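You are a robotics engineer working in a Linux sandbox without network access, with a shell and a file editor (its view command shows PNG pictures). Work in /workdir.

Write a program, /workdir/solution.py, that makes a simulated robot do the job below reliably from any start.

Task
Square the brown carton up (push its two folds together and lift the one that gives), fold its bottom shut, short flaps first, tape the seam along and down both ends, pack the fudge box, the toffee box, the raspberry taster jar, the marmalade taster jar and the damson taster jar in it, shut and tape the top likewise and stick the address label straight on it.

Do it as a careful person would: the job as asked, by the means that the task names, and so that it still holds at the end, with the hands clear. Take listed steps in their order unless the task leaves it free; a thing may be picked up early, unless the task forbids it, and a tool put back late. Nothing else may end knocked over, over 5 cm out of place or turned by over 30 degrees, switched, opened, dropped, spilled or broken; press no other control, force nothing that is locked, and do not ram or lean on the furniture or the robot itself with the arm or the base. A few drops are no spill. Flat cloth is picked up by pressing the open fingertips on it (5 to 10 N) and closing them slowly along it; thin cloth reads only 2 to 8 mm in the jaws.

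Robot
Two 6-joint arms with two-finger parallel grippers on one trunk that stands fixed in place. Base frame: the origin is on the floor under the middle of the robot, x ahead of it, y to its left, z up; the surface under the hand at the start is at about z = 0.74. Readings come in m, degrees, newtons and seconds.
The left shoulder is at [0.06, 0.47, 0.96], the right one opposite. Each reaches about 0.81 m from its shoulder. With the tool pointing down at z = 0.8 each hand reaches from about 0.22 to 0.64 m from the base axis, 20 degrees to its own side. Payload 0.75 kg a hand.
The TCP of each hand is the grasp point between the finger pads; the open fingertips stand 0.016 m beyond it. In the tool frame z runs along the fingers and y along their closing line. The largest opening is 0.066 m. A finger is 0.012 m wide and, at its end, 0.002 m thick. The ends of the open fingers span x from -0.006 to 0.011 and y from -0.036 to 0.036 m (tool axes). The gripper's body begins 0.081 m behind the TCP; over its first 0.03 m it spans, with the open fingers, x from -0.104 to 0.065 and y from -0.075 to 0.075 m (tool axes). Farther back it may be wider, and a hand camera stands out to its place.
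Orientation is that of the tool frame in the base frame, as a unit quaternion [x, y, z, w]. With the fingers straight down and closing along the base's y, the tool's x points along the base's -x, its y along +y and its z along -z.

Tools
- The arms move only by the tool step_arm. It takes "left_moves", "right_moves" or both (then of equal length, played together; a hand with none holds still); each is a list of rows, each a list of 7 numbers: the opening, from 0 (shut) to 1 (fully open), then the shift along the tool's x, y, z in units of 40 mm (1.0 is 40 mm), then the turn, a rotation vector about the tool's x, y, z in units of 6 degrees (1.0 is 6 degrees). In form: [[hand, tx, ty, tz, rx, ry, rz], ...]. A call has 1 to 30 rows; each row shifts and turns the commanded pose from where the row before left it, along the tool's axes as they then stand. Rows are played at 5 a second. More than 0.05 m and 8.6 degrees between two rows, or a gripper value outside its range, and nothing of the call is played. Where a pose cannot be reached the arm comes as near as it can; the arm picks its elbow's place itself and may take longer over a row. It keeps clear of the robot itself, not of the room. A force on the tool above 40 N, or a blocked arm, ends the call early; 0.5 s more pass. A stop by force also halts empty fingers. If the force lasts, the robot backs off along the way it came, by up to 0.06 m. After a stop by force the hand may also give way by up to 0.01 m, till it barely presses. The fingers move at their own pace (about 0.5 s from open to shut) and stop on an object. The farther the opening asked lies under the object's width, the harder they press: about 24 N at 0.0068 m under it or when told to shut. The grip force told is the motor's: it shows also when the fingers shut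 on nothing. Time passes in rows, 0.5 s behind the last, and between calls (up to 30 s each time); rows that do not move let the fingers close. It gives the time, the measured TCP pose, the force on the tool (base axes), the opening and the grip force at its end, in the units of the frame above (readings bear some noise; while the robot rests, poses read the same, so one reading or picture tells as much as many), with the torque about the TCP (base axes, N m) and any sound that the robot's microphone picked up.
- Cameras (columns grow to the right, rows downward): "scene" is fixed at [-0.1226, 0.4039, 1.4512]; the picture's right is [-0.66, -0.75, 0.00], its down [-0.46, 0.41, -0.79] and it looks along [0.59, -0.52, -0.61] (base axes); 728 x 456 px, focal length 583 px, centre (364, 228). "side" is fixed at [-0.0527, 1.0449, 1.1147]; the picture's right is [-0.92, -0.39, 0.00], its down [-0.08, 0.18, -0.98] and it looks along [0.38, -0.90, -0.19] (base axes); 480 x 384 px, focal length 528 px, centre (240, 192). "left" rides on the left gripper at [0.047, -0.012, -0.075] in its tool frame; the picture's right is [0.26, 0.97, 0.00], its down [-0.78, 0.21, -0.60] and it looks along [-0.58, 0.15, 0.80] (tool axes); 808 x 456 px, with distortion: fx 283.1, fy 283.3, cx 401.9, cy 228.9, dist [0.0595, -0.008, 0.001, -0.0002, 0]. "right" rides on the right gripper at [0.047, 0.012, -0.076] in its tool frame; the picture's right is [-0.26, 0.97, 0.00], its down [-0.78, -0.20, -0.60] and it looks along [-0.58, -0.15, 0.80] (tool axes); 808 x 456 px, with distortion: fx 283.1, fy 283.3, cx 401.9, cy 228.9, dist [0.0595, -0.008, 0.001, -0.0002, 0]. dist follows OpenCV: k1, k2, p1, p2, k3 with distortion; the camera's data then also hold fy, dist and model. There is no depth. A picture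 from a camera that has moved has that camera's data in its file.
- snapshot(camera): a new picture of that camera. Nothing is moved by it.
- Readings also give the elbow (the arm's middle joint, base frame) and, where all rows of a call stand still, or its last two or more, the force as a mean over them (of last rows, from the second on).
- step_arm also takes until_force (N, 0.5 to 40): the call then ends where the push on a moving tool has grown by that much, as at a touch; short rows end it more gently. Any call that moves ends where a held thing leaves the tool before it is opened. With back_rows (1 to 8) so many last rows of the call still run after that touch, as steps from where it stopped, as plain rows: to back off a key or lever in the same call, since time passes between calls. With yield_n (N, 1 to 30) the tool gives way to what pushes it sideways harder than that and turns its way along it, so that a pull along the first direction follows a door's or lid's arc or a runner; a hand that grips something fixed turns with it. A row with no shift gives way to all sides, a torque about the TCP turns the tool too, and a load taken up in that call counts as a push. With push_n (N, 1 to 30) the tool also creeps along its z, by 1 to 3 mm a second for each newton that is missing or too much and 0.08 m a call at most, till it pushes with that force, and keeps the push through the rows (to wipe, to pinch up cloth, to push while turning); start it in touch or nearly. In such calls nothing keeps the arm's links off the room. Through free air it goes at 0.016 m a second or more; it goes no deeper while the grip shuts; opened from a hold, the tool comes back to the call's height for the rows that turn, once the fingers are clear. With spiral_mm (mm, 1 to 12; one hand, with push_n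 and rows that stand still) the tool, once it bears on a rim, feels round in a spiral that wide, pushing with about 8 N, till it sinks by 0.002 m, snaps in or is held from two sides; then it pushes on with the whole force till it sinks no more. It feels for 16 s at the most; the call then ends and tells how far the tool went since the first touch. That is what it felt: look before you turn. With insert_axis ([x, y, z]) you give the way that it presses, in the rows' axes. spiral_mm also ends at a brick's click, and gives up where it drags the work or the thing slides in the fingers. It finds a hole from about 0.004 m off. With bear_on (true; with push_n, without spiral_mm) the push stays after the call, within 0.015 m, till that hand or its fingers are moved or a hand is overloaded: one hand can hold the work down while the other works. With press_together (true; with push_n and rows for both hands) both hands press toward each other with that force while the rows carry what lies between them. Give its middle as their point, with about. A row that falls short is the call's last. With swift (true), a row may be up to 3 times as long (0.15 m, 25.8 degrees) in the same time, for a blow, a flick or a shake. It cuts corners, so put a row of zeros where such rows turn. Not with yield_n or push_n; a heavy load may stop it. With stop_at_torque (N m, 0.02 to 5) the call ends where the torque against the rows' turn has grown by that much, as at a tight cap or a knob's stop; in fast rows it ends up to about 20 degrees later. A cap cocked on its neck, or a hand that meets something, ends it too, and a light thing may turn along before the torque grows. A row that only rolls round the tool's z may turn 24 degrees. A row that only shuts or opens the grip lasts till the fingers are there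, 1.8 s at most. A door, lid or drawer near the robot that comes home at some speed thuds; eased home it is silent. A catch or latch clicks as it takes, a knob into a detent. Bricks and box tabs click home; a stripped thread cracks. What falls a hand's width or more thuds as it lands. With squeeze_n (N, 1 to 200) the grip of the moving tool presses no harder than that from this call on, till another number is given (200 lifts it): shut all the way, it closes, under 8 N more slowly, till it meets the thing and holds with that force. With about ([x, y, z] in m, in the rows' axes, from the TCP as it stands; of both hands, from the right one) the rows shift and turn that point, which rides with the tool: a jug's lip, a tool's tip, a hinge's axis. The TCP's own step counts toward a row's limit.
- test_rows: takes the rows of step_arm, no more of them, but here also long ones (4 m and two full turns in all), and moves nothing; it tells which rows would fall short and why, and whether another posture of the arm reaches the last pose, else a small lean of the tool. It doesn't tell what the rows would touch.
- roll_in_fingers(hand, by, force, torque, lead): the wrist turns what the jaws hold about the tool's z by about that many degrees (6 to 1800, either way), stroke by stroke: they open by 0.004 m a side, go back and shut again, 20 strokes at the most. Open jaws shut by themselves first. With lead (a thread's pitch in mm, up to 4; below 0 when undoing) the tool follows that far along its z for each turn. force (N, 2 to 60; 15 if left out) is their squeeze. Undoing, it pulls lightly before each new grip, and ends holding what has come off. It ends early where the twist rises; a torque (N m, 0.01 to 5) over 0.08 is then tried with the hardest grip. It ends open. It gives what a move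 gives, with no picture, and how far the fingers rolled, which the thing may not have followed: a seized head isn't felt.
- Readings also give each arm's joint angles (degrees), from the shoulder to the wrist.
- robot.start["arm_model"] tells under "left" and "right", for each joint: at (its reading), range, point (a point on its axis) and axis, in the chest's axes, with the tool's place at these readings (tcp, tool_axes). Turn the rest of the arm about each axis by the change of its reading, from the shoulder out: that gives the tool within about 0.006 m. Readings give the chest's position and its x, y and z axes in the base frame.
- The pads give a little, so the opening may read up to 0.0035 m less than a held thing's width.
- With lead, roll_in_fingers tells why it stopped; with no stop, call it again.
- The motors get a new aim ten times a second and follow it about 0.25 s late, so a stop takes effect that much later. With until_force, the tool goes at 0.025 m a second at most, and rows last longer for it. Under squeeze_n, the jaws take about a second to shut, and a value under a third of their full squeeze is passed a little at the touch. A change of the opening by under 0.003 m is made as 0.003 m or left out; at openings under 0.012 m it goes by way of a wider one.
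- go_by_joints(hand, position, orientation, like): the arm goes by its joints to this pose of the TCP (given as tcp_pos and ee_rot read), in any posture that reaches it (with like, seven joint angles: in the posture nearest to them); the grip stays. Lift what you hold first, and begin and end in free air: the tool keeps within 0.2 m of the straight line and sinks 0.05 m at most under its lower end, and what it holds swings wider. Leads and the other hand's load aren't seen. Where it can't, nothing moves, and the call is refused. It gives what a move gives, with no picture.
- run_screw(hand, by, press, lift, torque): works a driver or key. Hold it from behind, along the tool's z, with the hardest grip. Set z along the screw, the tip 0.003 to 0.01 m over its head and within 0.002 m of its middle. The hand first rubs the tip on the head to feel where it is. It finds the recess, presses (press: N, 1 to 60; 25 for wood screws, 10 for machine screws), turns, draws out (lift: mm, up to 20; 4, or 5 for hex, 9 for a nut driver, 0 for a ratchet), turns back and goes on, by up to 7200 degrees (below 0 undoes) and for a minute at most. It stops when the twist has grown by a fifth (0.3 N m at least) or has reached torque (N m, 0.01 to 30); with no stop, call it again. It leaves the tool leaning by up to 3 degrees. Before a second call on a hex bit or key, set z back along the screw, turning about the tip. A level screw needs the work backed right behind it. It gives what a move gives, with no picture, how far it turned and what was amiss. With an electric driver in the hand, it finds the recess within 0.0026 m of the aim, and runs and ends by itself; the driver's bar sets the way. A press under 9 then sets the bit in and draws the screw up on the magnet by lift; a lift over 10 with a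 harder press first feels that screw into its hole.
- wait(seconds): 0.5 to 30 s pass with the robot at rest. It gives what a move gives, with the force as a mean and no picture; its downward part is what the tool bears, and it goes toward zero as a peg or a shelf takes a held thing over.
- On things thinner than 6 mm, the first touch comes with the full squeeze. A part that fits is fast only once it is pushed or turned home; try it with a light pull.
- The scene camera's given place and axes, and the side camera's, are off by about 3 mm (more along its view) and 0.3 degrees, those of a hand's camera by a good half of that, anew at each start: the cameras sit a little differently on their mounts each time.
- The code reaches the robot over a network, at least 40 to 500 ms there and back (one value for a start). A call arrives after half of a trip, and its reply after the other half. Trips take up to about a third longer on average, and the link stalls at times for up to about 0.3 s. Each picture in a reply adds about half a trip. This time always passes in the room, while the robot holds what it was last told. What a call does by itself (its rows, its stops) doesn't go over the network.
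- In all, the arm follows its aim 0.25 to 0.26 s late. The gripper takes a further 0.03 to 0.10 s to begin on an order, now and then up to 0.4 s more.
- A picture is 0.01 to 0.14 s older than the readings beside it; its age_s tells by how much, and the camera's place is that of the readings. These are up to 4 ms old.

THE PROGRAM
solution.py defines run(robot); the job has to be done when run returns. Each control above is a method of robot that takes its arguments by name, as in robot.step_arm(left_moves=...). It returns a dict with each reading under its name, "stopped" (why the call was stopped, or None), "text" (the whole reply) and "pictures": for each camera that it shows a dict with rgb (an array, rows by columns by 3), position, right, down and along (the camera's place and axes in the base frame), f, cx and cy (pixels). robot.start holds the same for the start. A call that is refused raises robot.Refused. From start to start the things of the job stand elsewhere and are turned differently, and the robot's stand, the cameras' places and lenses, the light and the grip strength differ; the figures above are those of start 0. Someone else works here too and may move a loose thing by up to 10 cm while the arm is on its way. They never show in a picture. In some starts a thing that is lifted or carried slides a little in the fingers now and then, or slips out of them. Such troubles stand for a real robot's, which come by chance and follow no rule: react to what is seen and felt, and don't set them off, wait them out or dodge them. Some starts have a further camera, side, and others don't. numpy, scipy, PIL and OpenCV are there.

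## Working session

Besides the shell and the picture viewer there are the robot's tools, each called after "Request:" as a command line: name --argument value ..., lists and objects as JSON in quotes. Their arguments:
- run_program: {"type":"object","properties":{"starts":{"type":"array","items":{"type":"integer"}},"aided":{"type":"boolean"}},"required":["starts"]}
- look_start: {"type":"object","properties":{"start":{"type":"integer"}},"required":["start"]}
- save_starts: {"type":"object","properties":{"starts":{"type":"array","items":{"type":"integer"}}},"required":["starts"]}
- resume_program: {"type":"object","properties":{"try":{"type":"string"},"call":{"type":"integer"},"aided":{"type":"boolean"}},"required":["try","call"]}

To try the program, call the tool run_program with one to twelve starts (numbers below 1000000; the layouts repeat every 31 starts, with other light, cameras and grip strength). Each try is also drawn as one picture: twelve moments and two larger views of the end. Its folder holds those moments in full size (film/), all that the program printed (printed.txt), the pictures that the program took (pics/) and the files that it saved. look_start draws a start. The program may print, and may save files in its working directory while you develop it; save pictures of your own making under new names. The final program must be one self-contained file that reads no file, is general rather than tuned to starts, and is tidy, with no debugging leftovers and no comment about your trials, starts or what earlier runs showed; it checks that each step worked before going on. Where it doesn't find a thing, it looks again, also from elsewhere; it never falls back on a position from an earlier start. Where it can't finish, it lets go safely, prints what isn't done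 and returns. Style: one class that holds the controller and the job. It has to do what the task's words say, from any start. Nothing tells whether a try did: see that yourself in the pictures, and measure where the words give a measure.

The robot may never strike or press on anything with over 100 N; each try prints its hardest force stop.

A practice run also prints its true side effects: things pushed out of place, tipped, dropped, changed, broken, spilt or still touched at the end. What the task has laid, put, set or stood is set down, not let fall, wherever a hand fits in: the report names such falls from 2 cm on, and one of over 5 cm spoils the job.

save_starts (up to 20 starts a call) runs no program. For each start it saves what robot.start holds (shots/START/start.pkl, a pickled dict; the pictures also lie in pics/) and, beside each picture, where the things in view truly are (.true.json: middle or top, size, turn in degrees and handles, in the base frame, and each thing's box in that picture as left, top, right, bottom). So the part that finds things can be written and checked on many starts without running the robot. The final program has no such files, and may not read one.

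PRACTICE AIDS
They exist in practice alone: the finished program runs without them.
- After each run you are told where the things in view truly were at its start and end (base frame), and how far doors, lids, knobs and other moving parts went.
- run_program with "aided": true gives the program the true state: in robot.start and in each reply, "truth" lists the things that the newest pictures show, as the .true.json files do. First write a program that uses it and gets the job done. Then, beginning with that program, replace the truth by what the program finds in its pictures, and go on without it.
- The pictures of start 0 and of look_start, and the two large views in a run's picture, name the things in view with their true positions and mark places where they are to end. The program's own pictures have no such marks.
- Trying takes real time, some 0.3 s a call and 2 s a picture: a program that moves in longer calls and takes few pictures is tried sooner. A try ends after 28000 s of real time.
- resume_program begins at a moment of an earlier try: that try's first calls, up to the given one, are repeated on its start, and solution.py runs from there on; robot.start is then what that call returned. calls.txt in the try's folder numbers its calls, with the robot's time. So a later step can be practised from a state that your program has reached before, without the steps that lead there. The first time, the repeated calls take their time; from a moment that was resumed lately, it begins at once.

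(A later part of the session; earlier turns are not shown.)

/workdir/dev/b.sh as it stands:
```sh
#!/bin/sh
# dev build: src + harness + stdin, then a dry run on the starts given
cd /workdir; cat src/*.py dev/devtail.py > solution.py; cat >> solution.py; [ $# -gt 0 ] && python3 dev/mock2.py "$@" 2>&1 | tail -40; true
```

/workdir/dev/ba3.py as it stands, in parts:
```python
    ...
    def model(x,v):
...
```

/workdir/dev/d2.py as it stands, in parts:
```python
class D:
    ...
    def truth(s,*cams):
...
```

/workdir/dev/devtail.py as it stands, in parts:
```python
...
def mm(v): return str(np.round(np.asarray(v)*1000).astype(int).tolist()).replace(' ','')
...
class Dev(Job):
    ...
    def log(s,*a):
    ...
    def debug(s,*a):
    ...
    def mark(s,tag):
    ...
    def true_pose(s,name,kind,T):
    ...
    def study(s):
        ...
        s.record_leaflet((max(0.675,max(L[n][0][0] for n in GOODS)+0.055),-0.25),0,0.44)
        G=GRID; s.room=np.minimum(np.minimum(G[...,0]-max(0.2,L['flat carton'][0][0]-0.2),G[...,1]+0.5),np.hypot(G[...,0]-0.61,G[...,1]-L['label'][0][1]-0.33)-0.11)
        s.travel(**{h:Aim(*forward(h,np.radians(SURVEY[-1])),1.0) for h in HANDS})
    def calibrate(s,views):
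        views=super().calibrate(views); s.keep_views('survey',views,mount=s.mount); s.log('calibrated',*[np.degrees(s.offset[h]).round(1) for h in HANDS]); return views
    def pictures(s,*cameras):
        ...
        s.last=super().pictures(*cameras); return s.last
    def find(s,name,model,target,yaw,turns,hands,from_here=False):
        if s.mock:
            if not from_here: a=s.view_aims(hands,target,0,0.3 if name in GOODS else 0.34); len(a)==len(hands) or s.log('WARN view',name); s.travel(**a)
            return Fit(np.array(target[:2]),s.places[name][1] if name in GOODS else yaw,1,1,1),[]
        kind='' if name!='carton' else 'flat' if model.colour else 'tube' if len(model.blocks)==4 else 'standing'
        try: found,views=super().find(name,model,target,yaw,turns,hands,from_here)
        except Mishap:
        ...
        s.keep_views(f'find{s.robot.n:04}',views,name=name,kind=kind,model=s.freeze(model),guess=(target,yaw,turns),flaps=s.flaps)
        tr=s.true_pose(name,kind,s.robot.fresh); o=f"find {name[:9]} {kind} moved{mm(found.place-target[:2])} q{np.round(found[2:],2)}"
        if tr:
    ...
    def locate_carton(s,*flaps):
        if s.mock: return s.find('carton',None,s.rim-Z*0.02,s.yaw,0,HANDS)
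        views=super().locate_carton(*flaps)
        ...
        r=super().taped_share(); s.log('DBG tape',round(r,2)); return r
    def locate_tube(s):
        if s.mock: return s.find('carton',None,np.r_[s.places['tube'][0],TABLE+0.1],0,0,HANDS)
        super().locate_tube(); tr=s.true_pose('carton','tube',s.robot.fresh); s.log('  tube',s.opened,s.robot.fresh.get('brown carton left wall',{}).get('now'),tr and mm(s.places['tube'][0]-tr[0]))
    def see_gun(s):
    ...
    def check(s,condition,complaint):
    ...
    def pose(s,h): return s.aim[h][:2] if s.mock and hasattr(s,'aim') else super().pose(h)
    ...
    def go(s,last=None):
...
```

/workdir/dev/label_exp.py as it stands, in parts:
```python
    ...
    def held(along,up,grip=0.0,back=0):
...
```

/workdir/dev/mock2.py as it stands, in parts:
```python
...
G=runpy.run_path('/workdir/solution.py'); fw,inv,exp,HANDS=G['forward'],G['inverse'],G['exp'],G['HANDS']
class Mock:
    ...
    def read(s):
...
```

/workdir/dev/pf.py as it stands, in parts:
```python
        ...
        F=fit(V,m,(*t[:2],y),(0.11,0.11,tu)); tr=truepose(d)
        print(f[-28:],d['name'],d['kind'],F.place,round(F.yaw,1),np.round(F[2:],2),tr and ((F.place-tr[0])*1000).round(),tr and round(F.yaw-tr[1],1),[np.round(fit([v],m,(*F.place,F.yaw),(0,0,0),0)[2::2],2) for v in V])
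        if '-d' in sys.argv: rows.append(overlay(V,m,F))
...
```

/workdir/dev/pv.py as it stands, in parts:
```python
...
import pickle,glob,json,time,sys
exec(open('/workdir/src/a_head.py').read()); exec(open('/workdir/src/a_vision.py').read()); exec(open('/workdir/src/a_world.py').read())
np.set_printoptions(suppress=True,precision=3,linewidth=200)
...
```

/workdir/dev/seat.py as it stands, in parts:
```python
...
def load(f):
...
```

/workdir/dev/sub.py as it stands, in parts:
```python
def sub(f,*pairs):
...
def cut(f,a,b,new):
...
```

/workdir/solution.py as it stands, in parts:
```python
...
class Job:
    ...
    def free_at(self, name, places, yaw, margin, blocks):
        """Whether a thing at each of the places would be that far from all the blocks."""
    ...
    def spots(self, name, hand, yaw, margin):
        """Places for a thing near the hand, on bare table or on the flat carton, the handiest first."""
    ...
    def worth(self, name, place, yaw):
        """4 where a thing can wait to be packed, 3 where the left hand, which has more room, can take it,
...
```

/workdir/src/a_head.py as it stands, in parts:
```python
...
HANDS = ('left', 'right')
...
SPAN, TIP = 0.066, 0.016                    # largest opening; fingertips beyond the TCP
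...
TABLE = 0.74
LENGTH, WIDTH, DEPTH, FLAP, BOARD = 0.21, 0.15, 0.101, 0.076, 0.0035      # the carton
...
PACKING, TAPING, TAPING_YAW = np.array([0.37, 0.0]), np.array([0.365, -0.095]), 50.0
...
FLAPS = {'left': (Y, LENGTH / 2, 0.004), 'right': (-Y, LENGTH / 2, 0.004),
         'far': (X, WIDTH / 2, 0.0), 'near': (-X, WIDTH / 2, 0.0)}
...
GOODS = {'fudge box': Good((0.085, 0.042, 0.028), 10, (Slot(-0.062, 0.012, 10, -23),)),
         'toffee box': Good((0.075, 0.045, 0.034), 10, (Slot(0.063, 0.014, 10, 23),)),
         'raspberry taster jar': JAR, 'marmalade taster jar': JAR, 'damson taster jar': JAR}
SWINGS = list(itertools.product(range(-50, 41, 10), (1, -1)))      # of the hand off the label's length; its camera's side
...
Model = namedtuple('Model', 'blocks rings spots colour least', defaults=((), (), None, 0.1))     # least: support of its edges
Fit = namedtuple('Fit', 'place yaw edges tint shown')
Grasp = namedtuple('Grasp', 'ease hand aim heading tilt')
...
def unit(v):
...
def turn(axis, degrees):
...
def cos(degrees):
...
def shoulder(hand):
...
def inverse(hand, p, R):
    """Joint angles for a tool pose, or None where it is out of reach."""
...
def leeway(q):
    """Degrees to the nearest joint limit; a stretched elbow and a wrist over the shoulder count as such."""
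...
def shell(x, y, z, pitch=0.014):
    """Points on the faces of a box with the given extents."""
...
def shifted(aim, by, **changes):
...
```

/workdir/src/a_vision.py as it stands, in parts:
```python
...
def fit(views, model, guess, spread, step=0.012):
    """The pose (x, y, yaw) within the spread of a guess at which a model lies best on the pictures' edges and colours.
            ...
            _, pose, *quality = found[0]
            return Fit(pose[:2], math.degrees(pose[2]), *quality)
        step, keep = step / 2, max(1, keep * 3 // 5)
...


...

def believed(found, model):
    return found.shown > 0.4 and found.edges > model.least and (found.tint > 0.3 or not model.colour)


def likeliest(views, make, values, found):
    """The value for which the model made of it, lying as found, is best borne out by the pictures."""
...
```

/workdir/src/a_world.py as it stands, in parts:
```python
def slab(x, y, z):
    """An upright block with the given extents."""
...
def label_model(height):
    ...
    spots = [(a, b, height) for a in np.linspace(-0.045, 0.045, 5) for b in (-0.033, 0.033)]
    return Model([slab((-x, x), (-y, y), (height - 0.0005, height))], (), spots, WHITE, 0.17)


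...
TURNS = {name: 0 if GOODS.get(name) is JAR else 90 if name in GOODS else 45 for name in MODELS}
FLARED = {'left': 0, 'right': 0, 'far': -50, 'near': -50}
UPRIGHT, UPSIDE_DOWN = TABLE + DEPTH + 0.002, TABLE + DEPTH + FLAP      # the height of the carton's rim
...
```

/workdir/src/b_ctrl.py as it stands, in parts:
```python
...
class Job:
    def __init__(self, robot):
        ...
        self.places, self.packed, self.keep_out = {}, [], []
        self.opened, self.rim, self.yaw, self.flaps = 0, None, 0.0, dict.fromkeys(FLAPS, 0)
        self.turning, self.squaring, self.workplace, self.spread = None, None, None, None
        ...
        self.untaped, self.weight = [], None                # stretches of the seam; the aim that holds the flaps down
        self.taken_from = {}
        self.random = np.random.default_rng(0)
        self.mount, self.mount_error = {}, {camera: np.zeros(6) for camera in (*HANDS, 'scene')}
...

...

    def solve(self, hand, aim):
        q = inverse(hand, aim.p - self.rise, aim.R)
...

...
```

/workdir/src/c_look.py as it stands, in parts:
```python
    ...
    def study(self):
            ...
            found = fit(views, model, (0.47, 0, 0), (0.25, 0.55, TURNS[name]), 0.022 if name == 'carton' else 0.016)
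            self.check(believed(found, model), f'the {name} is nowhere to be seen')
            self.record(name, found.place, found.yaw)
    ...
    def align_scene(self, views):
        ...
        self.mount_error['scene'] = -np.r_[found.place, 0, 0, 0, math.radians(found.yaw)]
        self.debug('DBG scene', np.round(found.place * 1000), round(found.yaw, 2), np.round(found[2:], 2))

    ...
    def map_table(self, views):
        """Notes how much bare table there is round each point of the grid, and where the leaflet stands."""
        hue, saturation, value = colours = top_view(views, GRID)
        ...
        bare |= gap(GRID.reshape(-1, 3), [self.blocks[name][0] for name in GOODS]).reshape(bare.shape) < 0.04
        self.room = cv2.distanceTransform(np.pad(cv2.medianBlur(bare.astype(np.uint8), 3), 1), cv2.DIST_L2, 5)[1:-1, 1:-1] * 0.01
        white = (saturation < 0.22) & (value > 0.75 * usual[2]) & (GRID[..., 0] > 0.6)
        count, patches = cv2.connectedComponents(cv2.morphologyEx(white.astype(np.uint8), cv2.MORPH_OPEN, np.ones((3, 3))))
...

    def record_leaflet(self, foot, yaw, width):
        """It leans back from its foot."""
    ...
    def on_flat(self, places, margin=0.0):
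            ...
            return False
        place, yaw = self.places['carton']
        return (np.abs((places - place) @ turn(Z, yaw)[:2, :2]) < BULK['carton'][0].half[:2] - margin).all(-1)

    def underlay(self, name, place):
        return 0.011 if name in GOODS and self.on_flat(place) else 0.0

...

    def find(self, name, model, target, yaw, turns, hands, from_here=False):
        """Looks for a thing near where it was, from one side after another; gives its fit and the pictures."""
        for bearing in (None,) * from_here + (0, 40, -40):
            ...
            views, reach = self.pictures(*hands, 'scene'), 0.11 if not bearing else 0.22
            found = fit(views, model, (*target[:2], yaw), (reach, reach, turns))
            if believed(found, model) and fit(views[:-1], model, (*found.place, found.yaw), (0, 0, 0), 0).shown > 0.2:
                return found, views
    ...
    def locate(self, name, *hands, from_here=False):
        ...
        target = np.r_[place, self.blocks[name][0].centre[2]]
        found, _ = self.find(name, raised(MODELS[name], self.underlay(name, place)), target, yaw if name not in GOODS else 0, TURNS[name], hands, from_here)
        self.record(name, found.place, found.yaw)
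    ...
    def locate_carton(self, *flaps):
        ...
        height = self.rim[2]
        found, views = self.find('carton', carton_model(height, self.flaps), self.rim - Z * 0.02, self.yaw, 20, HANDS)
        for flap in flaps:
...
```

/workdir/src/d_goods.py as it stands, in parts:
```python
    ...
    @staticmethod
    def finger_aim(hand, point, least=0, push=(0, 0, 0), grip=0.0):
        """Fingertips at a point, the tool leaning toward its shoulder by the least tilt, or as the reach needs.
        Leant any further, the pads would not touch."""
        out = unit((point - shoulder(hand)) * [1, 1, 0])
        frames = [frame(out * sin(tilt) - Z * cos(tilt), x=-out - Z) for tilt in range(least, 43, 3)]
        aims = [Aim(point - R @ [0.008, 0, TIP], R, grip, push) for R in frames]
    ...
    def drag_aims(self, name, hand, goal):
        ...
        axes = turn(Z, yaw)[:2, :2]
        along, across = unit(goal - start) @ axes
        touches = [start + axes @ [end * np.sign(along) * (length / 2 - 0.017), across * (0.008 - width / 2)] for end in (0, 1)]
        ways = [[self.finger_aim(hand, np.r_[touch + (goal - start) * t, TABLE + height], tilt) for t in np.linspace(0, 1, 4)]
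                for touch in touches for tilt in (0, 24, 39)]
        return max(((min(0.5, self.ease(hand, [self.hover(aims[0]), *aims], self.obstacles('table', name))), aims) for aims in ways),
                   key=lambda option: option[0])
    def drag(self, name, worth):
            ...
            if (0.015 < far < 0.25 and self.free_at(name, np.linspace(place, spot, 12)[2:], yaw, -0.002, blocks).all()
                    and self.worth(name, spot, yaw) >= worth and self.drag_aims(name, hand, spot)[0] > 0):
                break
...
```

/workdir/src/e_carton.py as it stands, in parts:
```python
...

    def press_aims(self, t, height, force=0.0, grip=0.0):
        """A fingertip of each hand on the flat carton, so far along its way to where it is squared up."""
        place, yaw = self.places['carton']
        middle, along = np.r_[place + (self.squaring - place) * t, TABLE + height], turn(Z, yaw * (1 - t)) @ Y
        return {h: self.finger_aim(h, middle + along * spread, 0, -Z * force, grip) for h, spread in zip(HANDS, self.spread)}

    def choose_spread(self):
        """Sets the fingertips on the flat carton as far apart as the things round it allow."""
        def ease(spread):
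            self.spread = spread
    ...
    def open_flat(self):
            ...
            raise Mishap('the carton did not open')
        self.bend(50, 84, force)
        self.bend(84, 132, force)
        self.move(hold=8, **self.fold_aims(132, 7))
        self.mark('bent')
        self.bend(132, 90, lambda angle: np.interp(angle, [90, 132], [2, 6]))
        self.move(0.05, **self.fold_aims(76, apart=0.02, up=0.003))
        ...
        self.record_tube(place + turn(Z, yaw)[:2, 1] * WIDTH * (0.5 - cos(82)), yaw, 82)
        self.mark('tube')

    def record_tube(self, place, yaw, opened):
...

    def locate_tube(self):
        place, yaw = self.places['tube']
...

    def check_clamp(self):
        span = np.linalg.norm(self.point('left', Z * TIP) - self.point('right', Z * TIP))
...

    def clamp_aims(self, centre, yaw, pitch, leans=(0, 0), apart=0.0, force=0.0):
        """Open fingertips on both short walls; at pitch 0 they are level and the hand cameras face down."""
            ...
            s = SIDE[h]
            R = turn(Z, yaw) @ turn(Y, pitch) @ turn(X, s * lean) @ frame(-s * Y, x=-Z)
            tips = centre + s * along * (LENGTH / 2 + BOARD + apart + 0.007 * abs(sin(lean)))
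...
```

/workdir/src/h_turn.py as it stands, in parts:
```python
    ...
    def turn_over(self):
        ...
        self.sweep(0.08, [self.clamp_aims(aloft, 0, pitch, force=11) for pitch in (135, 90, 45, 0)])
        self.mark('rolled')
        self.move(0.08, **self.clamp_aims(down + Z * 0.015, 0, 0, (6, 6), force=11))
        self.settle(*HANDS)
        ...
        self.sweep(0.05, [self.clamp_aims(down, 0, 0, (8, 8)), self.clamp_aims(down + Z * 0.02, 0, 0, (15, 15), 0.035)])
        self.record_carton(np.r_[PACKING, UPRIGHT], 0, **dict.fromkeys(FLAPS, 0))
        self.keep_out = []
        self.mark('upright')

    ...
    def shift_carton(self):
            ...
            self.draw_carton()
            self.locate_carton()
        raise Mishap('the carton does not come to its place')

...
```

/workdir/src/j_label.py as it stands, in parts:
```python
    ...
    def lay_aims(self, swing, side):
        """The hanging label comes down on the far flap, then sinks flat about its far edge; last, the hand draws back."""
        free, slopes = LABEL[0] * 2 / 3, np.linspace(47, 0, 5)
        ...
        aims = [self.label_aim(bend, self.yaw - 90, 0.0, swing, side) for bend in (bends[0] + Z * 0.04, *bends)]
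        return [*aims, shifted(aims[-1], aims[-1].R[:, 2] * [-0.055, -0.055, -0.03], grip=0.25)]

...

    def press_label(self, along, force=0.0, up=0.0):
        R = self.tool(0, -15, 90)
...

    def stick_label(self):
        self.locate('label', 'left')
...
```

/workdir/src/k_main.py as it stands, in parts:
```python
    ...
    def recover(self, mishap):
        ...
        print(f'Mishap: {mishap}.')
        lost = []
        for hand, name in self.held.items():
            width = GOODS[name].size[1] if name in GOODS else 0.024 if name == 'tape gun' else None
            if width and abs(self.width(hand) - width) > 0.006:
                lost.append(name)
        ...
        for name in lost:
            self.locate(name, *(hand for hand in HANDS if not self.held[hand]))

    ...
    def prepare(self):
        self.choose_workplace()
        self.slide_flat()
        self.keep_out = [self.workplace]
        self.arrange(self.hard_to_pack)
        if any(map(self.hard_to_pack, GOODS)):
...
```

View /workdir/pics/a.png

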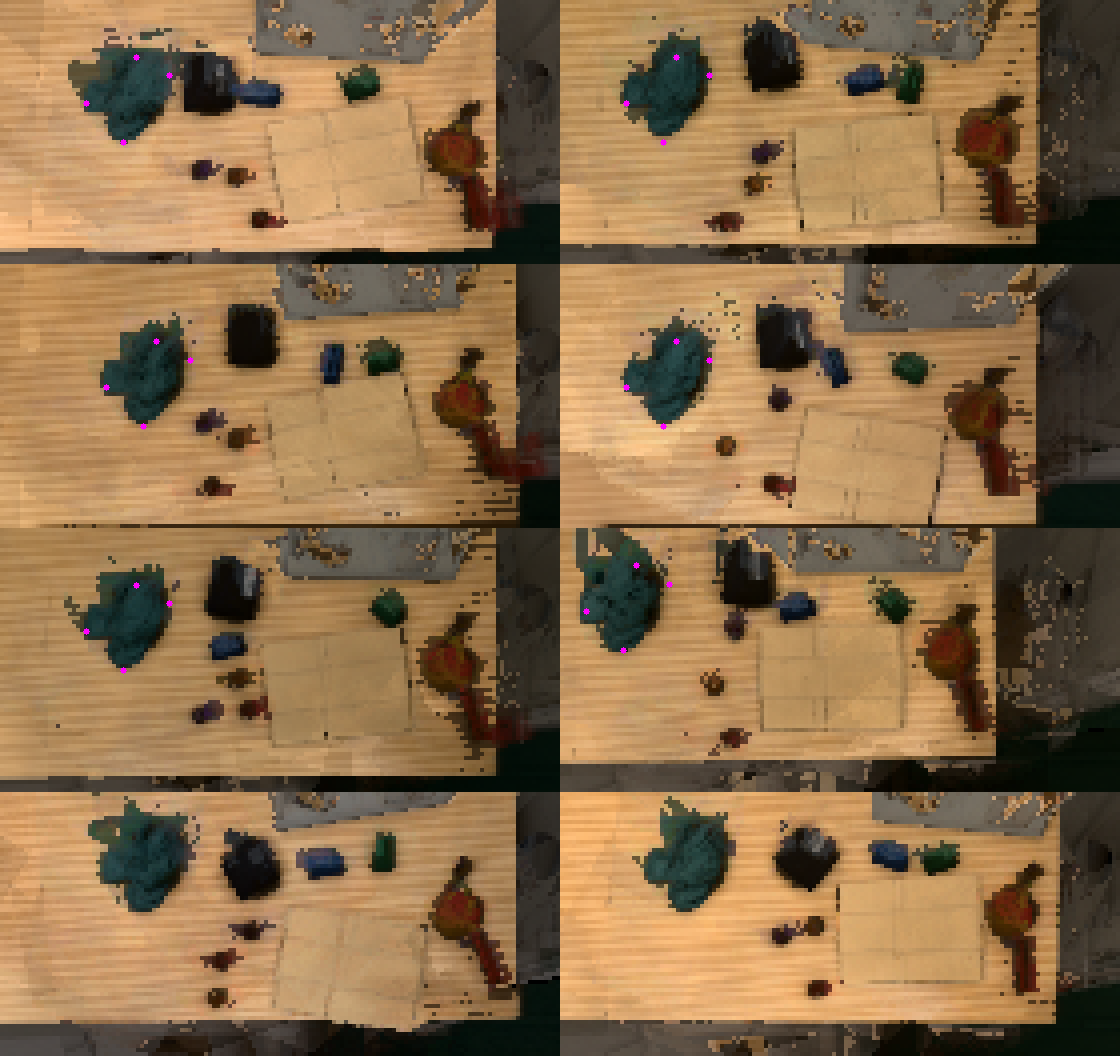

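```bash
cd /workdir; export OMP_NUM_THREADS=1 OPENBLAS_NUM_THREADS=1; cat > /tmp/e1.py <<'E'
exec(open('dev/sub.py').read())
sub('src/a_head.py',"'place yaw edges tint shown')","'place yaw edges tint shown model')")
sub('src/a_vision.py',"return Fit(pose[:2], math.degrees(pose[2]), *quality)","return Fit(pose[:2], math.degrees(pose[2]), *quality, model)",
"""def believed(found, model):
    return found.shown > 0.4 and found.edges > model.least and (found.tint > 0.3 or not model.colour)""",
"""def believed(found):
    return found.shown > 0.4 and found.edges > found.model.least and (found.tint > 0.3 or not found.model.colour)""")
sub('src/a_world.py',"(), spots, WHITE, 0.17)","(), spots, WHITE, 0.3)",
"FLARED = {'left': 0, 'right': 0, 'far': -50, 'near': -50}","UNFOLDED, FLARED = dict.fromkeys(FLAPS, 0), {'left': 0, 'right': 0, 'far': -50, 'near': -50}")
sub('src/b_ctrl.py',"0, None, 0.0, dict.fromkeys(FLAPS, 0)","0, None, 0.0, dict(UNFOLDED)",
"        self.taken_from = {}\n","        self.taken_from, self.swing, self.labelled = {}, None, False\n",
"""    def solve(self, hand, aim):""","""    def free_hands(self):
        return [h for h in HANDS if not self.held[h]]

    def solve(self, hand, aim):""")
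sub('src/c_look.py',"believed(found, model), f'the {name} is nowhere","believed(found), f'the {name} is nowhere",
"np.round(found[2:], 2))","np.round(found[2:5], 2))",
'''"""Notes how much bare table there is round each point of the grid, and where the leaflet stands."""''',
'''"""Notes how much bare table there is round each point of the grid, and what else stands on it."""''',
"""        self.room = cv2.distanceTransform(np.pad(cv2.medianBlur(bare.astype(np.uint8), 3), 1), cv2.DIST_L2, 5)[1:-1, 1:-1] * 0.01
""","""        bare = cv2.medianBlur(bare.astype(np.uint8), 3)
        self.room, bulk = (cv2.distanceTransform(np.pad(mask, 1), cv2.DIST_L2, 5)[1:-1, 1:-1] * 0.01 for mask in (bare, 1 - bare))
        bulk *= (GRID[..., 1] > self.places['label'][0][1] + 0.12) & (np.abs(GRID[..., 0] - 0.58) < 0.13)
        if bulk.max() > 0.03:
            self.record_clutter(GRID.reshape(-1, 3)[bulk.argmax()], min(bulk.max(), 0.08))
""",
"""    def record_leaflet(""","""    def record_clutter(self, place, radius):
        heap = slab(*[(-0.7 * radius, 0.7 * radius)] * 2, (TABLE, TABLE + 0.09))
        self.blocks['clutter'] = [moved(heap, place, yaw) for yaw in (0, 45)]

    def record_leaflet(""",
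'''    def find(self, name, model, target, yaw, turns, hands, from_here=False):
        """Looks for a thing near where it was, from one side after another; gives its fit and the pictures."""''',
'''    def find(self, name, models, target, yaw, turns, hands, from_here=False):
        """Looks for a thing near where it was, from one side after another; gives the best model's fit and the pictures."""''',
"""            found = fit(views, model, (*target[:2], yaw), (reach, reach, turns))
            if believed(found, model) and fit(views[:-1], model, (*found.place, found.yaw), (0, 0, 0), 0).shown > 0.2:""",
"""            found = max((fit(views, model, (*target[:2], yaw), (reach, reach, turns)) for model in models), key=lambda found: found.edges)
            if believed(found) and fit(views[:-1], found.model, (*found.place, found.yaw), (0, 0, 0), 0).shown > 0.2:""",
"self.find(name, raised(MODELS[name], self.underlay(name, place)), target,","self.find(name, [raised(MODELS[name], self.underlay(name, place))], target,",
"self.find('carton', carton_model(height, self.flaps), self.rim - Z * 0.02, self.yaw, 20, HANDS)","self.find('carton', [carton_model(height, self.flaps)], self.rim - Z * 0.02, self.yaw, 20, self.free_hands())")

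# drags keep further off things
sub('src/d_goods.py',
"for t in np.linspace(0, 1, 4)]\n                for touch","for t in steps]\n                for touch",
"""        along, across = unit(goal - start) @ axes
""","""        (along, across), steps = unit(goal - start) @ axes, np.linspace(0, 1, 2 + int(np.linalg.norm(goal - start) / 0.03))
""",
"((min(0.5, self.ease(hand, [self.hover(aims[0]), *aims]","((min(0.9, self.ease(hand, [self.hover(aims[0]), *aims]",
"self.drag_aims(name, hand, spot)[0] > 0):","self.drag_aims(name, hand, spot)[0] > 0.6):")

sub('src/e_carton.py',
'''    def press_aims(self, t, height, force=0.0, grip=0.0):
        """A fingertip of each hand on the flat carton, so far along its way to where it is squared up."""
        place, yaw = self.places['carton']
        middle, along = np.r_[place + (self.squaring - place) * t, TABLE + height], turn(Z, yaw * (1 - t)) @ Y
        return {h: self.finger_aim(h, middle + along * spread, 0, -Z * force, grip) for h, spread in zip(HANDS, self.spread)}
''','''    def press_aims(self, t, height, force=0.0, grip=0.0):
        """A fingertip of each hand on the flat carton, so far along its way to where it is squared up."""
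        (place, yaw), aims = self.places['carton'], {}
        for h, spread in zip(HANDS, self.spread):
            here, start, end = (np.r_[place + (self.squaring - place) * k, TABLE + height] + turn(Z, yaw * (1 - k)) @ Y * spread for k in (t, 0, 1))
            friction = (end - start) / max(np.linalg.norm(end - start), 0.01) * 0.35 * (t > 0)
            aims[h] = self.finger_aim(h, here, 0, (friction - Z) * force, grip)
        return aims
''',
"""            place, yaw = self.places['carton']
            if np.linalg.norm(place - self.squaring) > 0.012 or abs(yaw) > 3:
""","""            if not self.flat_in_place():
""",
"""                place, yaw = self.places['carton']
            if np.linalg.norm(place - self.squaring) < 0.015 and abs(yaw) < 4:
                return
        raise Mishap('the flat carton does not come to its place')
""","""            if self.flat_in_place():
                return
        raise Mishap('the flat carton does not come to its place')

    def flat_in_place(self):
        place, yaw = self.places['carton']
        return np.linalg.norm(place - self.squaring) < 0.016 and abs(yaw) < 4.5
""",
"""        self.bend(50, 84, force)
        self.bend(84, 132, force)
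""","""        self.bend(50, 84, force)
        place, yaw = self.places['carton']
        self.record_tube(place + turn(Z, yaw)[:2, 1] * WIDTH * (0.5 - cos(82)), yaw, 82)
        self.bend(84, 132, force)
""",
"""        place, yaw = self.places['carton']
        self.record_tube(place + turn(Z, yaw)[:2, 1] * WIDTH * (0.5 - cos(82)), yaw, 82)
        self.mark('tube')
""","""        self.mark('tube')
""")
cut('src/e_carton.py',"    def locate_tube(self):","    def check_clamp(self):",'''    def stands(self):
        """Looks for the opened carton, which may lie on a wall or stand on end; tells whether it stands."""
        (place, yaw), lying = self.places['tube'], tube_model(self.opened)
        found, views = self.find('carton', [lying, carton_model(UPSIDE_DOWN, UNFOLDED)], np.r_[place, TABLE + 0.1], yaw, 15, HANDS)
        if found.model is not lying:
            self.record_carton(np.r_[found.place, UPSIDE_DOWN], found.yaw)
            return True
        for _ in range(2):
            self.opened = likeliest(views, tube_model, range(50, 112, 2), found)
            found = fit(views, tube_model(self.opened), (*found.place, found.yaw), (0.008, 0.025, 3), 0.005)
        self.record_tube(found.place, found.yaw, self.opened)
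        return False

    def stand_up(self):
        if not self.stands():
            self.tip_tube()
            self.check(self.stands(), 'the carton has not turned with the hands')

    def tip_tube(self):
        """Clamps the tube by its short walls and stands it on its top flaps.

        The hands shear it a little past square, so that its spring keeps it against all four fingertips."""
        def clamp(centre, yaw, pitch, **more):
            return self.clamp_aims(centre, yaw, pitch, shear=4, **more)
        place, yaw = self.places['tube']
        middle = np.r_[place + turn(Z, yaw)[:2, 1] * WIDTH / 2 * cos(self.opened), TUBE_GRIP]
        aloft, slant = np.r_[self.turning, 0.925], 0.04 * abs(cos(self.opened))
        down = np.r_[self.turning, UPSIDE_DOWN - DEPTH / 2] + X * (TUBE_GRIP - TABLE - WIDTH / 2 - BOARD)
        self.travel(**clamp(middle + Z * 0.02, yaw, 90, apart=0.03 + slant))
        self.move(0.05, **clamp(middle, yaw, 90, apart=0.02 + slant))
        self.settle(*HANDS, within=0.003)
        self.sweep(0.05, [clamp(middle, yaw, 90, force=force) for force in (0, 10)], hold=1)
        self.check_clamp()
        self.mark('tube clamped')
        self.sweep(0.08, [clamp(aloft, 0, pitch, force=10) for pitch in (90, 120, 150, 180)])
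        self.check_clamp()
        self.move(0.08, **clamp(down + Z * 0.015, 0, 180, force=10))
        self.move(0.04, hold=1, **clamp(down, 0, 180, force=10))
        self.sweep(0.05, [self.clamp_aims(down, 0, 180, apart=apart) for apart in (0, 0.04)])
        self.record_tube(self.turning, 0, self.opened)
        self.record_carton(np.r_[self.turning, UPSIDE_DOWN], 0)
        self.mark('stood')

''')
sub('src/e_carton.py',"leans=(0, 0), apart=0.0, force=0.0):","leans=(0, 0), apart=0.0, force=0.0, shear=0.0):",
"turn(Y, pitch) @ turn(X, s * lean)","turn(Y, pitch) @ turn(Z, -shear) @ turn(X, s * lean)")
sub('src/h_turn.py',"self.record_carton(np.r_[PACKING, UPRIGHT], 0, **dict.fromkeys(FLAPS, 0))\n        self.keep_out = []\n","",
"""        self.mark('rolled')
""","""        self.record_carton(np.r_[PACKING, UPRIGHT], 0, **UNFOLDED)
        self.keep_out = []
        self.mark('rolled')
""","                self.mark('upright')","        self.mark('upright')")
sub('src/k_main.py',"""        self.slide_flat()
        self.open_flat()
""","""        if not self.opened:
            self.slide_flat()
            self.open_flat()
""","""        self.locate_carton()
        if abs(self.yaw) > 8""","""        if self.rim[2] == UPRIGHT:
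            return
        self.locate_carton()
        if abs(self.yaw) > 8""",
"self.locate(name, *(hand for hand in HANDS if not self.held[hand]))","self.locate(name, *self.free_hands())")

sub('src/j_label.py',"""        return [*aims, shifted(aims[-1], aims[-1].R[:, 2] * [-0.055, -0.055, -0.03], grip=0.25)]""",
"""        return [*aims, *(shifted(aims[-1], -aims[-1].R[:, 2] * back, grip=0.25) for back in ([0.055, 0.055, 0.03], 0.085))]""",
"last, the hand draws back","the last two aims draw the hand back")
cut('src/j_label.py',"    def stick_label(self):",None,'''    def take_label(self):
        self.locate('label', 'left')
        self.locate_carton()
        self.make_room()
        self.swing = max(SWINGS, key=lambda swing: self.label_ease(*swing))
        self.debug('swing', *self.swing, round(self.label_ease(*self.swing), 2))
        above, before, at, *peel = self.peel_aims(*self.swing)
        self.travel(left=above)
        self.move(0.08, left=before)
        self.settle('left')
        self.move(0.05, left=at)
        self.settle('left')
        self.mark('at label')
        self.grip('left', 0)
        self.held['left'], self.load['left'] = 'address label', shell((-0.04, 0.04), (-0.03, 0.03), (TIP, 0.11), 0.04)
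        self.move(0.04, left=peel)
        self.mark('peeled')

    def lay_label(self):
        """The right hand presses two thirds of the label down before the left one lets the last third go."""
        above, *laying, back, away = self.lay_aims(*self.swing)
        self.travel(left=above)
        self.settle('left')
        self.move(0.04, left=laying)
        self.settle('left')
        self.held['left'], self.load['left'], self.labelled = None, np.empty((0, 3)), True
        self.mark('laid')
        self.play_route({'right': self.route('right', self.label_press(-0.038, up=0.04), self.solve('left', laying[-1]))},
                        {'right': self.label_press(-0.038, up=0.04)})
        self.press_label(-0.038, -0.005)
        self.grip('left', 0.25)
        self.move(0.03, left=back)
        self.move(0.08, left=away)
        self.travel(left=self.rest_aim('left')._replace(grip=0.25))

    def press_label(self, *places):
        """Stamps on the label at each place along it, and stays on the last."""
        for along in places:
            here = self.aim['right']._replace(push=(0, 0, 0))
            self.move(0.05, hold=2, right=[here, shifted(here, Z * 0.013), *(self.label_press(along, *how) for how in ((0, 0.013), (), (8,)))])

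    def stick_label(self):
        if self.labelled:
            self.locate_carton()
            self.travel(right=self.label_press(-0.038, up=0.04))
            self.press_label(-0.038, -0.005)
        else:
            if not self.held['left']:
                self.take_label()
            self.lay_label()
        self.press_label(0.04)
        self.move(0.08, right=[self.label_press(0.04), self.label_press(0.04, up=0.06)])
        self.mark('labelled')
        self.check_label()

    def check_label(self):
        self.locate_carton()
        middle, self.labelled = self.on_carton(0, 0.036, 0.002), False
        found, _ = self.find('address label', [label_model(middle[2])], middle, self.yaw - 90, 25, HANDS, from_here=True)
        self.debug('DBG label', np.round(turn(Z, self.yaw)[:2, :2].T @ (found.place - middle[:2]) * 1000), round(found.yaw - self.yaw + 90, 1))
        if abs(found.yaw - self.yaw + 90) > 8 or np.linalg.norm(found.place - middle[:2]) > 0.03:
            print('The label is on, but it does not sit straight.')
''')
sub('src/j_label.py',"def press_label(self, along, force=0.0, up=0.0):","def label_press(self, along, force=0.0, up=0.0):",
"""        self.held['left'], self.load['left'], self.labelled = None, np.empty((0, 3)), True
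        self.mark('laid')
        self.play_route({'right': self.route('right', self.label_press(-0.038, up=0.04), self.solve('left', laying[-1]))},
                        {'right': self.label_press(-0.038, up=0.04)})
        self.press_label(-0.038, -0.005)
        self.grip('left', 0.25)
""","""        self.load['left'], self.labelled = np.empty((0, 3)), True
        self.mark('laid')
        self.travel(right=self.label_press(-0.038, up=0.04))
        self.press_label(-0.038, -0.005)
        self.let_go('left', 0.25)
""")
sub('src/k_main.py',"""        lost = []
        for hand""","""        lost = []
        if self.labelled:
            self.held['left'] = None
        for hand""")

sub('dev/devtail.py',"def find(s,name,model,target,yaw,turns,hands,from_here=False):\n","def find(s,name,models,target,yaw,turns,hands,from_here=False):\n        model=models and models[0]\n",
"s.places[name][1] if name in GOODS else yaw,1,1,1),[]","s.places[name][1] if name in GOODS else yaw,1,1,1,model),[]",
"""        kind='' if name!='carton' else 'flat' if model.colour else 'tube' if len(model.blocks)==4 else 'standing'
        try: found,views=super().find(name,model,target,yaw,turns,hands,from_here)""",
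"""        K=lambda model:'' if name!='carton' else 'flat' if model.colour else 'tube' if len(model.blocks)==4 else 'standing'; kind=K(model)
        try: found,views=super().find(name,models,target,yaw,turns,hands,from_here); model=found.model; kind=K(model)""",
"np.round(found[2:],2)","np.round(found[2:5],2)",
"""    def locate_tube(s):
        if s.mock: return s.find('carton',None,np.r_[s.places['tube'][0],TABLE+0.1],0,0,HANDS)
        super().locate_tube(); tr=s.true_pose('carton','tube',s.robot.fresh); s.log('  tube',s.opened,s.robot.fresh.get('brown carton left wall',{}).get('now'),tr and mm(s.places['tube'][0]-tr[0]))""",
"""    def stands(s):
        if s.mock: s.find('carton',None,np.r_[s.places['tube'][0],TABLE+0.1],0,0,HANDS); return s.rim is not None
        r=super().stands(); s.log('  stands',r,s.opened,s.robot.fresh.get('brown carton left wall',{}).get('now')); return r""",
"s.find('carton',None,s.rim-Z*0.02,s.yaw,0,HANDS)","s.find('carton',None,s.rim-Z*0.02,s.yaw,0,s.free_hands())",
"np.hypot(G[...,0]-0.61,G[...,1]-L['label'][0][1]-0.33)-0.11)","np.hypot(G[...,0]-0.6,G[...,1]-max(0.31,L['label'][0][1]+0.24))-0.11); s.record_clutter((0.6,max(0.31,L['label'][0][1]+0.24)),0.08)",
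"    def map_table_(s): pass\n" if False else "    def calibrate(s,views):","    def record_clutter(s,p,r):\n        super().record_clutter(p,r); s.mock or s.log('clutter',mm(p),round(r,3),s.robot.truth.get('teal t-shirt',{}).get('centre'))\n    def calibrate(s,views):")
sub('dev/pf.py',"np.round(F[2:],2)","np.round(F[2:5],2)","(0,0,0),0)[2::2],2)","(0,0,0),0)[2:5:2],2)")
E
cat dev/sub.py; python3 /tmp/e1.py; sed -n '/def turn_over/,/def astride/p' src/h_turn.py; cat /tmp/full.py; sh dev/b.sh < /tmp/full.py; time sh dev/all.sh
```

```text
def sub(f,*pairs):
    f='/workdir/'+f; s=open(f).read()
    for a,b in zip(pairs[::2],pairs[1::2]):
        assert a in s,(f,a); s=s.replace(a,b)
    open(f,'w').write(s)
def cut(f,a,b,new):
    f='/workdir/'+f; s=open(f).read(); i=s.index(a); j=s.index(b,i) if b else len(s); open(f,'w').write(s[:i]+new+s[j:])
    def turn_over(self):
        """Clamps the taped carton by its short walls, rolls it in the air and sets it down for packing."""
        wall, yaw, high = self.rim - Z * 0.068, self.yaw, 0.905
        aloft, down = np.r_[PACKING + (self.turning - PACKING) / 2, high], np.r_[PACKING, TABLE + 0.071]
        self.travel(**self.clamp_aims(wall + Z * 0.02, yaw, 180, (-8, -8), 0.04))
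        self.move(0.08, **self.clamp_aims(wall, yaw, 180, (-8, -8), 0.012))
        self.settle(*HANDS)
        self.sweep(0.04, [self.clamp_aims(wall, yaw, 180, (-8, -8), force=force) for force in (0, 11)], hold=1)
        self.check_clamp()
        self.mark('clamped')
        self.sweep(0.08, [self.clamp_aims(wall + Z * 0.03, yaw, 180, (-4, -4), force=11), self.clamp_aims(aloft, 0, 180, force=11)])
        self.mark('aloft')
        self.sweep(0.08, [self.clamp_aims(aloft, 0, pitch, force=11) for pitch in (135, 90, 45, 0)])
        self.record_carton(np.r_[PACKING, UPRIGHT], 0, **UNFOLDED)
        self.keep_out = []
        self.mark('rolled')
        self.move(0.08, **self.clamp_aims(down + Z * 0.015, 0, 0, (6, 6), force=11))
        self.settle(*HANDS)
        self.move(0.03, hold=1, **self.clamp_aims(down, 0, 0, (8, 8), force=11))
        self.mark('down')
        self.sweep(0.05, [self.clamp_aims(down, 0, 0, (8, 8)), self.clamp_aims(down + Z * 0.02, 0, 0, (15, 15), 0.035)])
        self.mark('upright')

    def astride(self, angles, inner, force=0.0):
def run(robot):
    d=Dev(robot); d.cams={'*':('scene',)}; d.go()
0 done 11 950 s swing 0 1 0.75 DBG label [0. 0.] 0.0 carries 3
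1 done 11 1006 s dragged fud 1 [62,-7] [63,-10] dragged fud 2 [63,-10] [55,-14] swing 0 1 0.75 DBG label [0. 0.] 0.0 carries 5
2 done 11 964 s swing -50 -1 0.2 DBG label [0. 0.] 0.0 carries 4
3 done 11 995 s dragged fud 1 [63,-8] [63,-12] dragged fud 2 [63,-12] [55,-16] swing 20 1 0.67 DBG label [0. 0.] 0.0 carries 5
4 done 11 949 s swing 0 1 0.75 DBG label [0. 0.] 0.0 carries 3
5 done 11 963 s swing 0 1 0.67 DBG label [0. 0.] 0.0 carries 4
6 done 11 996 s DBG nudged 0.03 swing 10 1 0.71 DBG label [0. 0.] 0.0 carries 5
7 done 11 970 s swing 0 1 0.62 DBG label [0. 0.] 0.0 carries 4
8 done 11 994 s dragged tof 4 [67,-25] [59,-26] dragged fud 2 [68,-13] [65,-32] swing 20 1 0.67 DBG label [0. 0.] 0.0 carries 4
9 done 11 1014 s swing 0 1 0.75 DBG label [0. 0.] 0.0 carries 5
10 done 11 987 s dragged fud 2 [61,-12] [55,-12] swing 0 1 0.75 DBG label [0. 0.] 0.0 carries 4
11 done 11 1040 s DBG nudged 0.03 swing -40 -1 0.49 DBG label [0. 0.] 0.0 carries 6
12 done 11 1000 s dragged tof 4 [63,-12] [57,-18] dragged fud 3 [60,8] [59,6] swing 0 1 0.75 DBG label [0. 0.] 0.0 carries 4
13 done 11 1018 s dragged fud 3 [61,7] [57,8] swing 0 1 0.75 DBG label [0. 0.] 0.0 carries 5
14 done 11 993 s dragged fud 2 [69,-17] [65,-34] swing 0 1 0.53 DBG label [0. 0.] 0.0 carries 5
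15 done 11 981 s dragged fud 3 [54,12] [53,14] swing 0 1 0.75 DBG label [0. 0.] 0.0 carries 4
16 done 11 1013 s swing 0 1 0.75 DBG label [0. 0.] 0.0 carries 5
17 done 11 1004 s swing 0 1 0.75 DBG label [0. 0.] 0.0 carries 5
18 done 11 970 s dragged fud 4 [63,-7] [57,-16] swing -30 -1 0.51 DBG label [0. 0.] 0.0 carries 3
19 done 11 1060 s dragged fud 1 [62,-6] [61,-8] dragged fud 2 [61,-8] [57,-10] swing 0 1 0.75 DBG label [0. 0.] 0.0 carries 7
20 done 11 971 s dragged fud 4 [64,9] [55,16] swing 0 1 0.75 DBG label [0. 0.] 0.0 carries 3
21 done 11 1017 s dragged fud 1 [62,-6] [57,-4] dragged fud 3 [57,-4] [57,2] swing 0 1 0.75 DBG label [0. 0.] 0.0 carries 5
22 done 11 946 s swing 0 1 0.75 DBG label [0. 0.] 0.0 carries 3
23 done 11 941 s dragged fud 1 [62,-7] [59,-6] dragged fud 4 [59,-6] [57,-20] swing 0 1 0.61 DBG label [0. 0.] 0.0 carries 2
24 failed 7 packed Stop(Mishap('the fudge box cannot be taken w 559 s dragged tof 4 [62,-21] [57,-20] WARN recover packed the fudge box cannot be taken where it is WARN failed 7 packed the fudge box cannot be taken where it is @ ['attempt', 'pack', 'attempt', 'recover'] carries 5
25 done 11 1019 s dragged fud 4 [65,-12] [57,-20] swing -40 -1 0.49 DBG label [0. 0.] 0.0 carries 6
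26 done 11 967 s swing 0 1 0.75 DBG label [0. 0.] 0.0 carries 4
27 done 11 989 s DBG nudged 0.03 swing -50 -1 0.03 DBG label [0. 0.] 0.0 carries 4
28 failed 7 packed Stop(Mishap('the fudge box cannot be taken w 567 s WARN recover packed the fudge box cannot be taken where it is WARN failed 7 packed the fudge box cannot be taken where it is @ ['attempt', 'pack', 'attempt', 'recover'] carries 6
29 done 11 982 s swing 0 1 0.71 DBG label [0. 0.] 0.0 carries 5
30 done 11 984 s dragged fud 2 [59,-6] [55,-12] swing 0 1 0.75 DBG label [0. 0.] 0.0 carries 4
real	3m22.456s
user	6m11.905s
sys	0m0.422s
```

```bash
cd /workdir; export OMP_NUM_THREADS=1 OPENBLAS_NUM_THREADS=1; cat > /tmp/e2.py <<'E'
exec(open('dev/sub.py').read())
sub('src/d_goods.py',"def finger_aim(hand, point, least=0, push=(0, 0, 0), grip=0.0):","def finger_aim(hand, point, least=0, push=(0, 0, 0), grip=0.0, aside=0):",
"        out = unit((point - shoulder(hand)) * [1, 1, 0])\n        frames","        out = turn(Z, aside) @ unit((point - shoulder(hand)) * [1, 1, 0])\n        frames",
"TABLE + height], tilt) for t in steps]\n                for touch in touches for tilt in (0, 24, 39)]","TABLE + height], tilt, aside=aside) for t in steps]\n                for touch in touches for tilt, aside in ((0, 0), (24, 0), (39, 0), (39, 20), (39, -20), (39, 40), (39, -40))]")
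E
python3 /tmp/e2.py; sh dev/b.sh 24 28 1 19 < /tmp/full.py; python3 dev/lay.py 24 28 2 27
```

```text
24 failed 7 packed Stop(Mishap('the fudge box cannot be taken w 559 s dragged tof 4 [62,-21] [57,-20] WARN recover packed the fudge box cannot be taken where it is WARN failed 7 packed the fudge box cannot be taken where it is @ ['attempt', 'pack', 'attempt', 'recover'] carries 5
28 failed 7 packed Stop(Mishap('the fudge box cannot be taken w 567 s WARN recover packed the fudge box cannot be taken where it is WARN failed 7 packed the fudge box cannot be taken where it is @ ['attempt', 'pack', 'attempt', 'recover'] carries 6
1 done 11 1006 s dragged fud 1 [62,-7] [63,-10] dragged fud 2 [63,-10] [55,-14] swing 0 1 0.75 DBG label [0. 0.] 0.0 carries 5
19 done 11 1060 s dragged fud 1 [62,-6] [61,-8] dragged fud 2 [61,-8] [57,-10] swing 0 1 0.75 DBG label [0. 0.] 0.0 carries 7
```

View /workdir/pics/a.png

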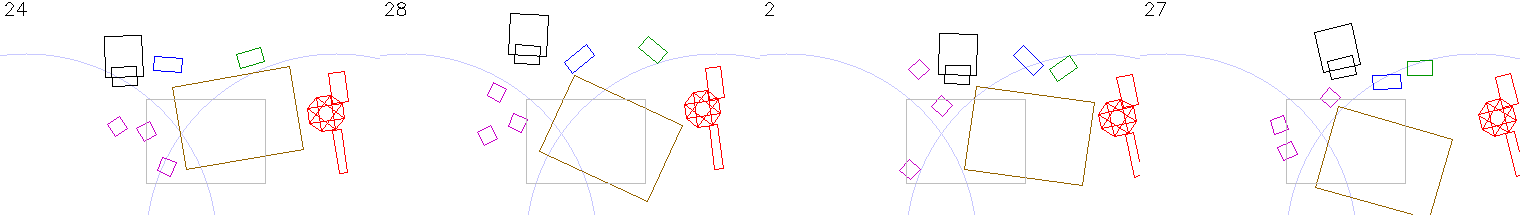

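```bash
cd /workdir; export OMP_NUM_THREADS=1 OPENBLAS_NUM_THREADS=1; sh dev/b.sh -v 24 28 <<'E' | cut -c1-200
def run(robot):
    s=Dev(robot); s.go(2); name='fudge box'; place,yaw=s.places[name]; blocks=s.obstacles('table',name); print(place,yaw); out=[]
    for h in HANDS:
        for spot in s.spots(name,h,yaw,0.008):
            far=np.linalg.norm(spot-place)
            if 0.015<far<0.2 and s.free_at(name,np.linspace(place,spot,12)[2:],yaw,-0.002,blocks).all():
                e,aims=s.drag_aims(name,h,spot); qs=[inverse(h,a.p,a.R) for a in aims]
                if e>-0.2: out.append((round(e,2),h,mm(spot),s.worth(name,spot,yaw),[round(leeway(q)) for q in qs],[round(s.clearance(h,q,0,blocks)*1000) for q in qs], round(leeway(inverse(h,*s.hover(aims[0])[:2]))),round(s.clearance(h,inverse(h,*s.hover(aims[0])[:2]),1,blocks)*1000)))
    for w in range(5):
        for o in sorted([o for o in out if o[3]==w])[-3:]: print(o)
E
```

```text
13 22s carried dam 4 [42,19] [41,40]
25 42s carried ras 4 [30,4] [29,40]
37 61s carried mar 4 [40,10] [35,46]
46 81s dragged tof 4 [62,-21] [57,-20]
58 103s carried tof 3 [57,-20] [31,-8]
70 127s carried tof 4 [31,-8] [35,60]
done 2
[0.605 0.041] 86.0
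(np.float64(0.4), 'left', '[570,60]', 0, [6, 11, 14], [8, 7, 10], 19, 18)
(0.41, 'left', '[550,60]', 0, [6, 12, 15], [7, 12, 12], 19, 18)
(np.float64(0.41), 'left', '[630,40]', 0, [11, 6], [13, 7], 19, 16)
(np.float64(0.15), 'left', '[550,-40]', 1, [7, 6, 5, 4, 3], [4, 13, 18, 34, 40], 13, 28)
(0.21, 'left', '[550,0]', 1, [3, 5, 6, 7], [13, 18, 28, 42], 16, 32)
(0.24, 'left', '[550,-20]', 1, [4, 4, 4, 4], [13, 20, 38, 41], 17, 32)

24 (0.24, 'left', '[550,-20]', 1, [4, 4, 4, 4], [13, 20, 38, 41 127 s dragged tof 4 [62,-21] [57,-20] carries 5
0 0s == stage 0 study
1 4s == stage 1 prepare
13 22s carried mar 4 [39,22] [39,40]
25 40s carried dam 4 [43,13] [31,40]
37 62s carried ras 4 [52,20] [55,18]
54 94s carried tof 4 [65,-28] [59,-28]
66 113s carried tof 3 [59,-28] [31,-8]
78 135s carried tof 4 [31,-8] [35,50]
done 2
[ 0.621 -0.054] 128.0
(0.43, 'right', '[570,0]', 0, [6, 7, 7, 7], [45, 43, 43, 40], 13, 93)
(0.43, 'right', '[590,-20]', 0, [6, 7, 7], [45, 43, 43], 13, 93)
(0.44, 'right', '[610,-40]', 0, [7, 7], [49, 45], 13, 100)
(0.35, 'right', '[650,-200]', 1, [5, 8, 9, 12, 12, 12], [52, 54, 62, 59, 53, 46], 14, 95)
(0.36, 'right', '[650,-160]', 1, [5, 8, 10, 10, 11], [51, 55, 59, 55, 48], 14, 95)
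(0.37, 'right', '[650,-140]', 1, [6, 7, 9, 10, 10], [51, 55, 59, 56, 49], 14, 96)
(0.26, 'right', '[570,-220]', 2, [4, 10, 12, 12, 13, 14, 13], [54, 49, 56, 70, 79, 76, 70], 15, 90)
(0.27, 'right', '[570,-240]', 2, [4, 9, 11, 13, 14, 14, 14, 13], [54, 49, 57, 66, 75, 78, 70, 63], 15, 91)
(0.28, 'right', '[590,-240]', 2, [4, 9, 12, 13, 14, 13, 13, 14], [53, 50, 53, 62, 72, 71, 61, 58], 15, 91)
(0.3, 'right', '[550,40]', 3, [7, 7, 6, 6, 4], [49, 44, 43, 43, 37], 13, 100)
(0.39, 'right', '[550,0]', 3, [6, 8, 9, 10], [45, 43, 42, 31], 14, 91)
(0.43, 'right', '[550,20]', 3, [6, 7, 7, 7, 7], [45, 43, 43, 39, 30], 13, 93)

28 (0.43, 'right', '[550,20]', 3, [6, 7, 7, 7, 7], [45, 43, 43, 135 s carries 6
```

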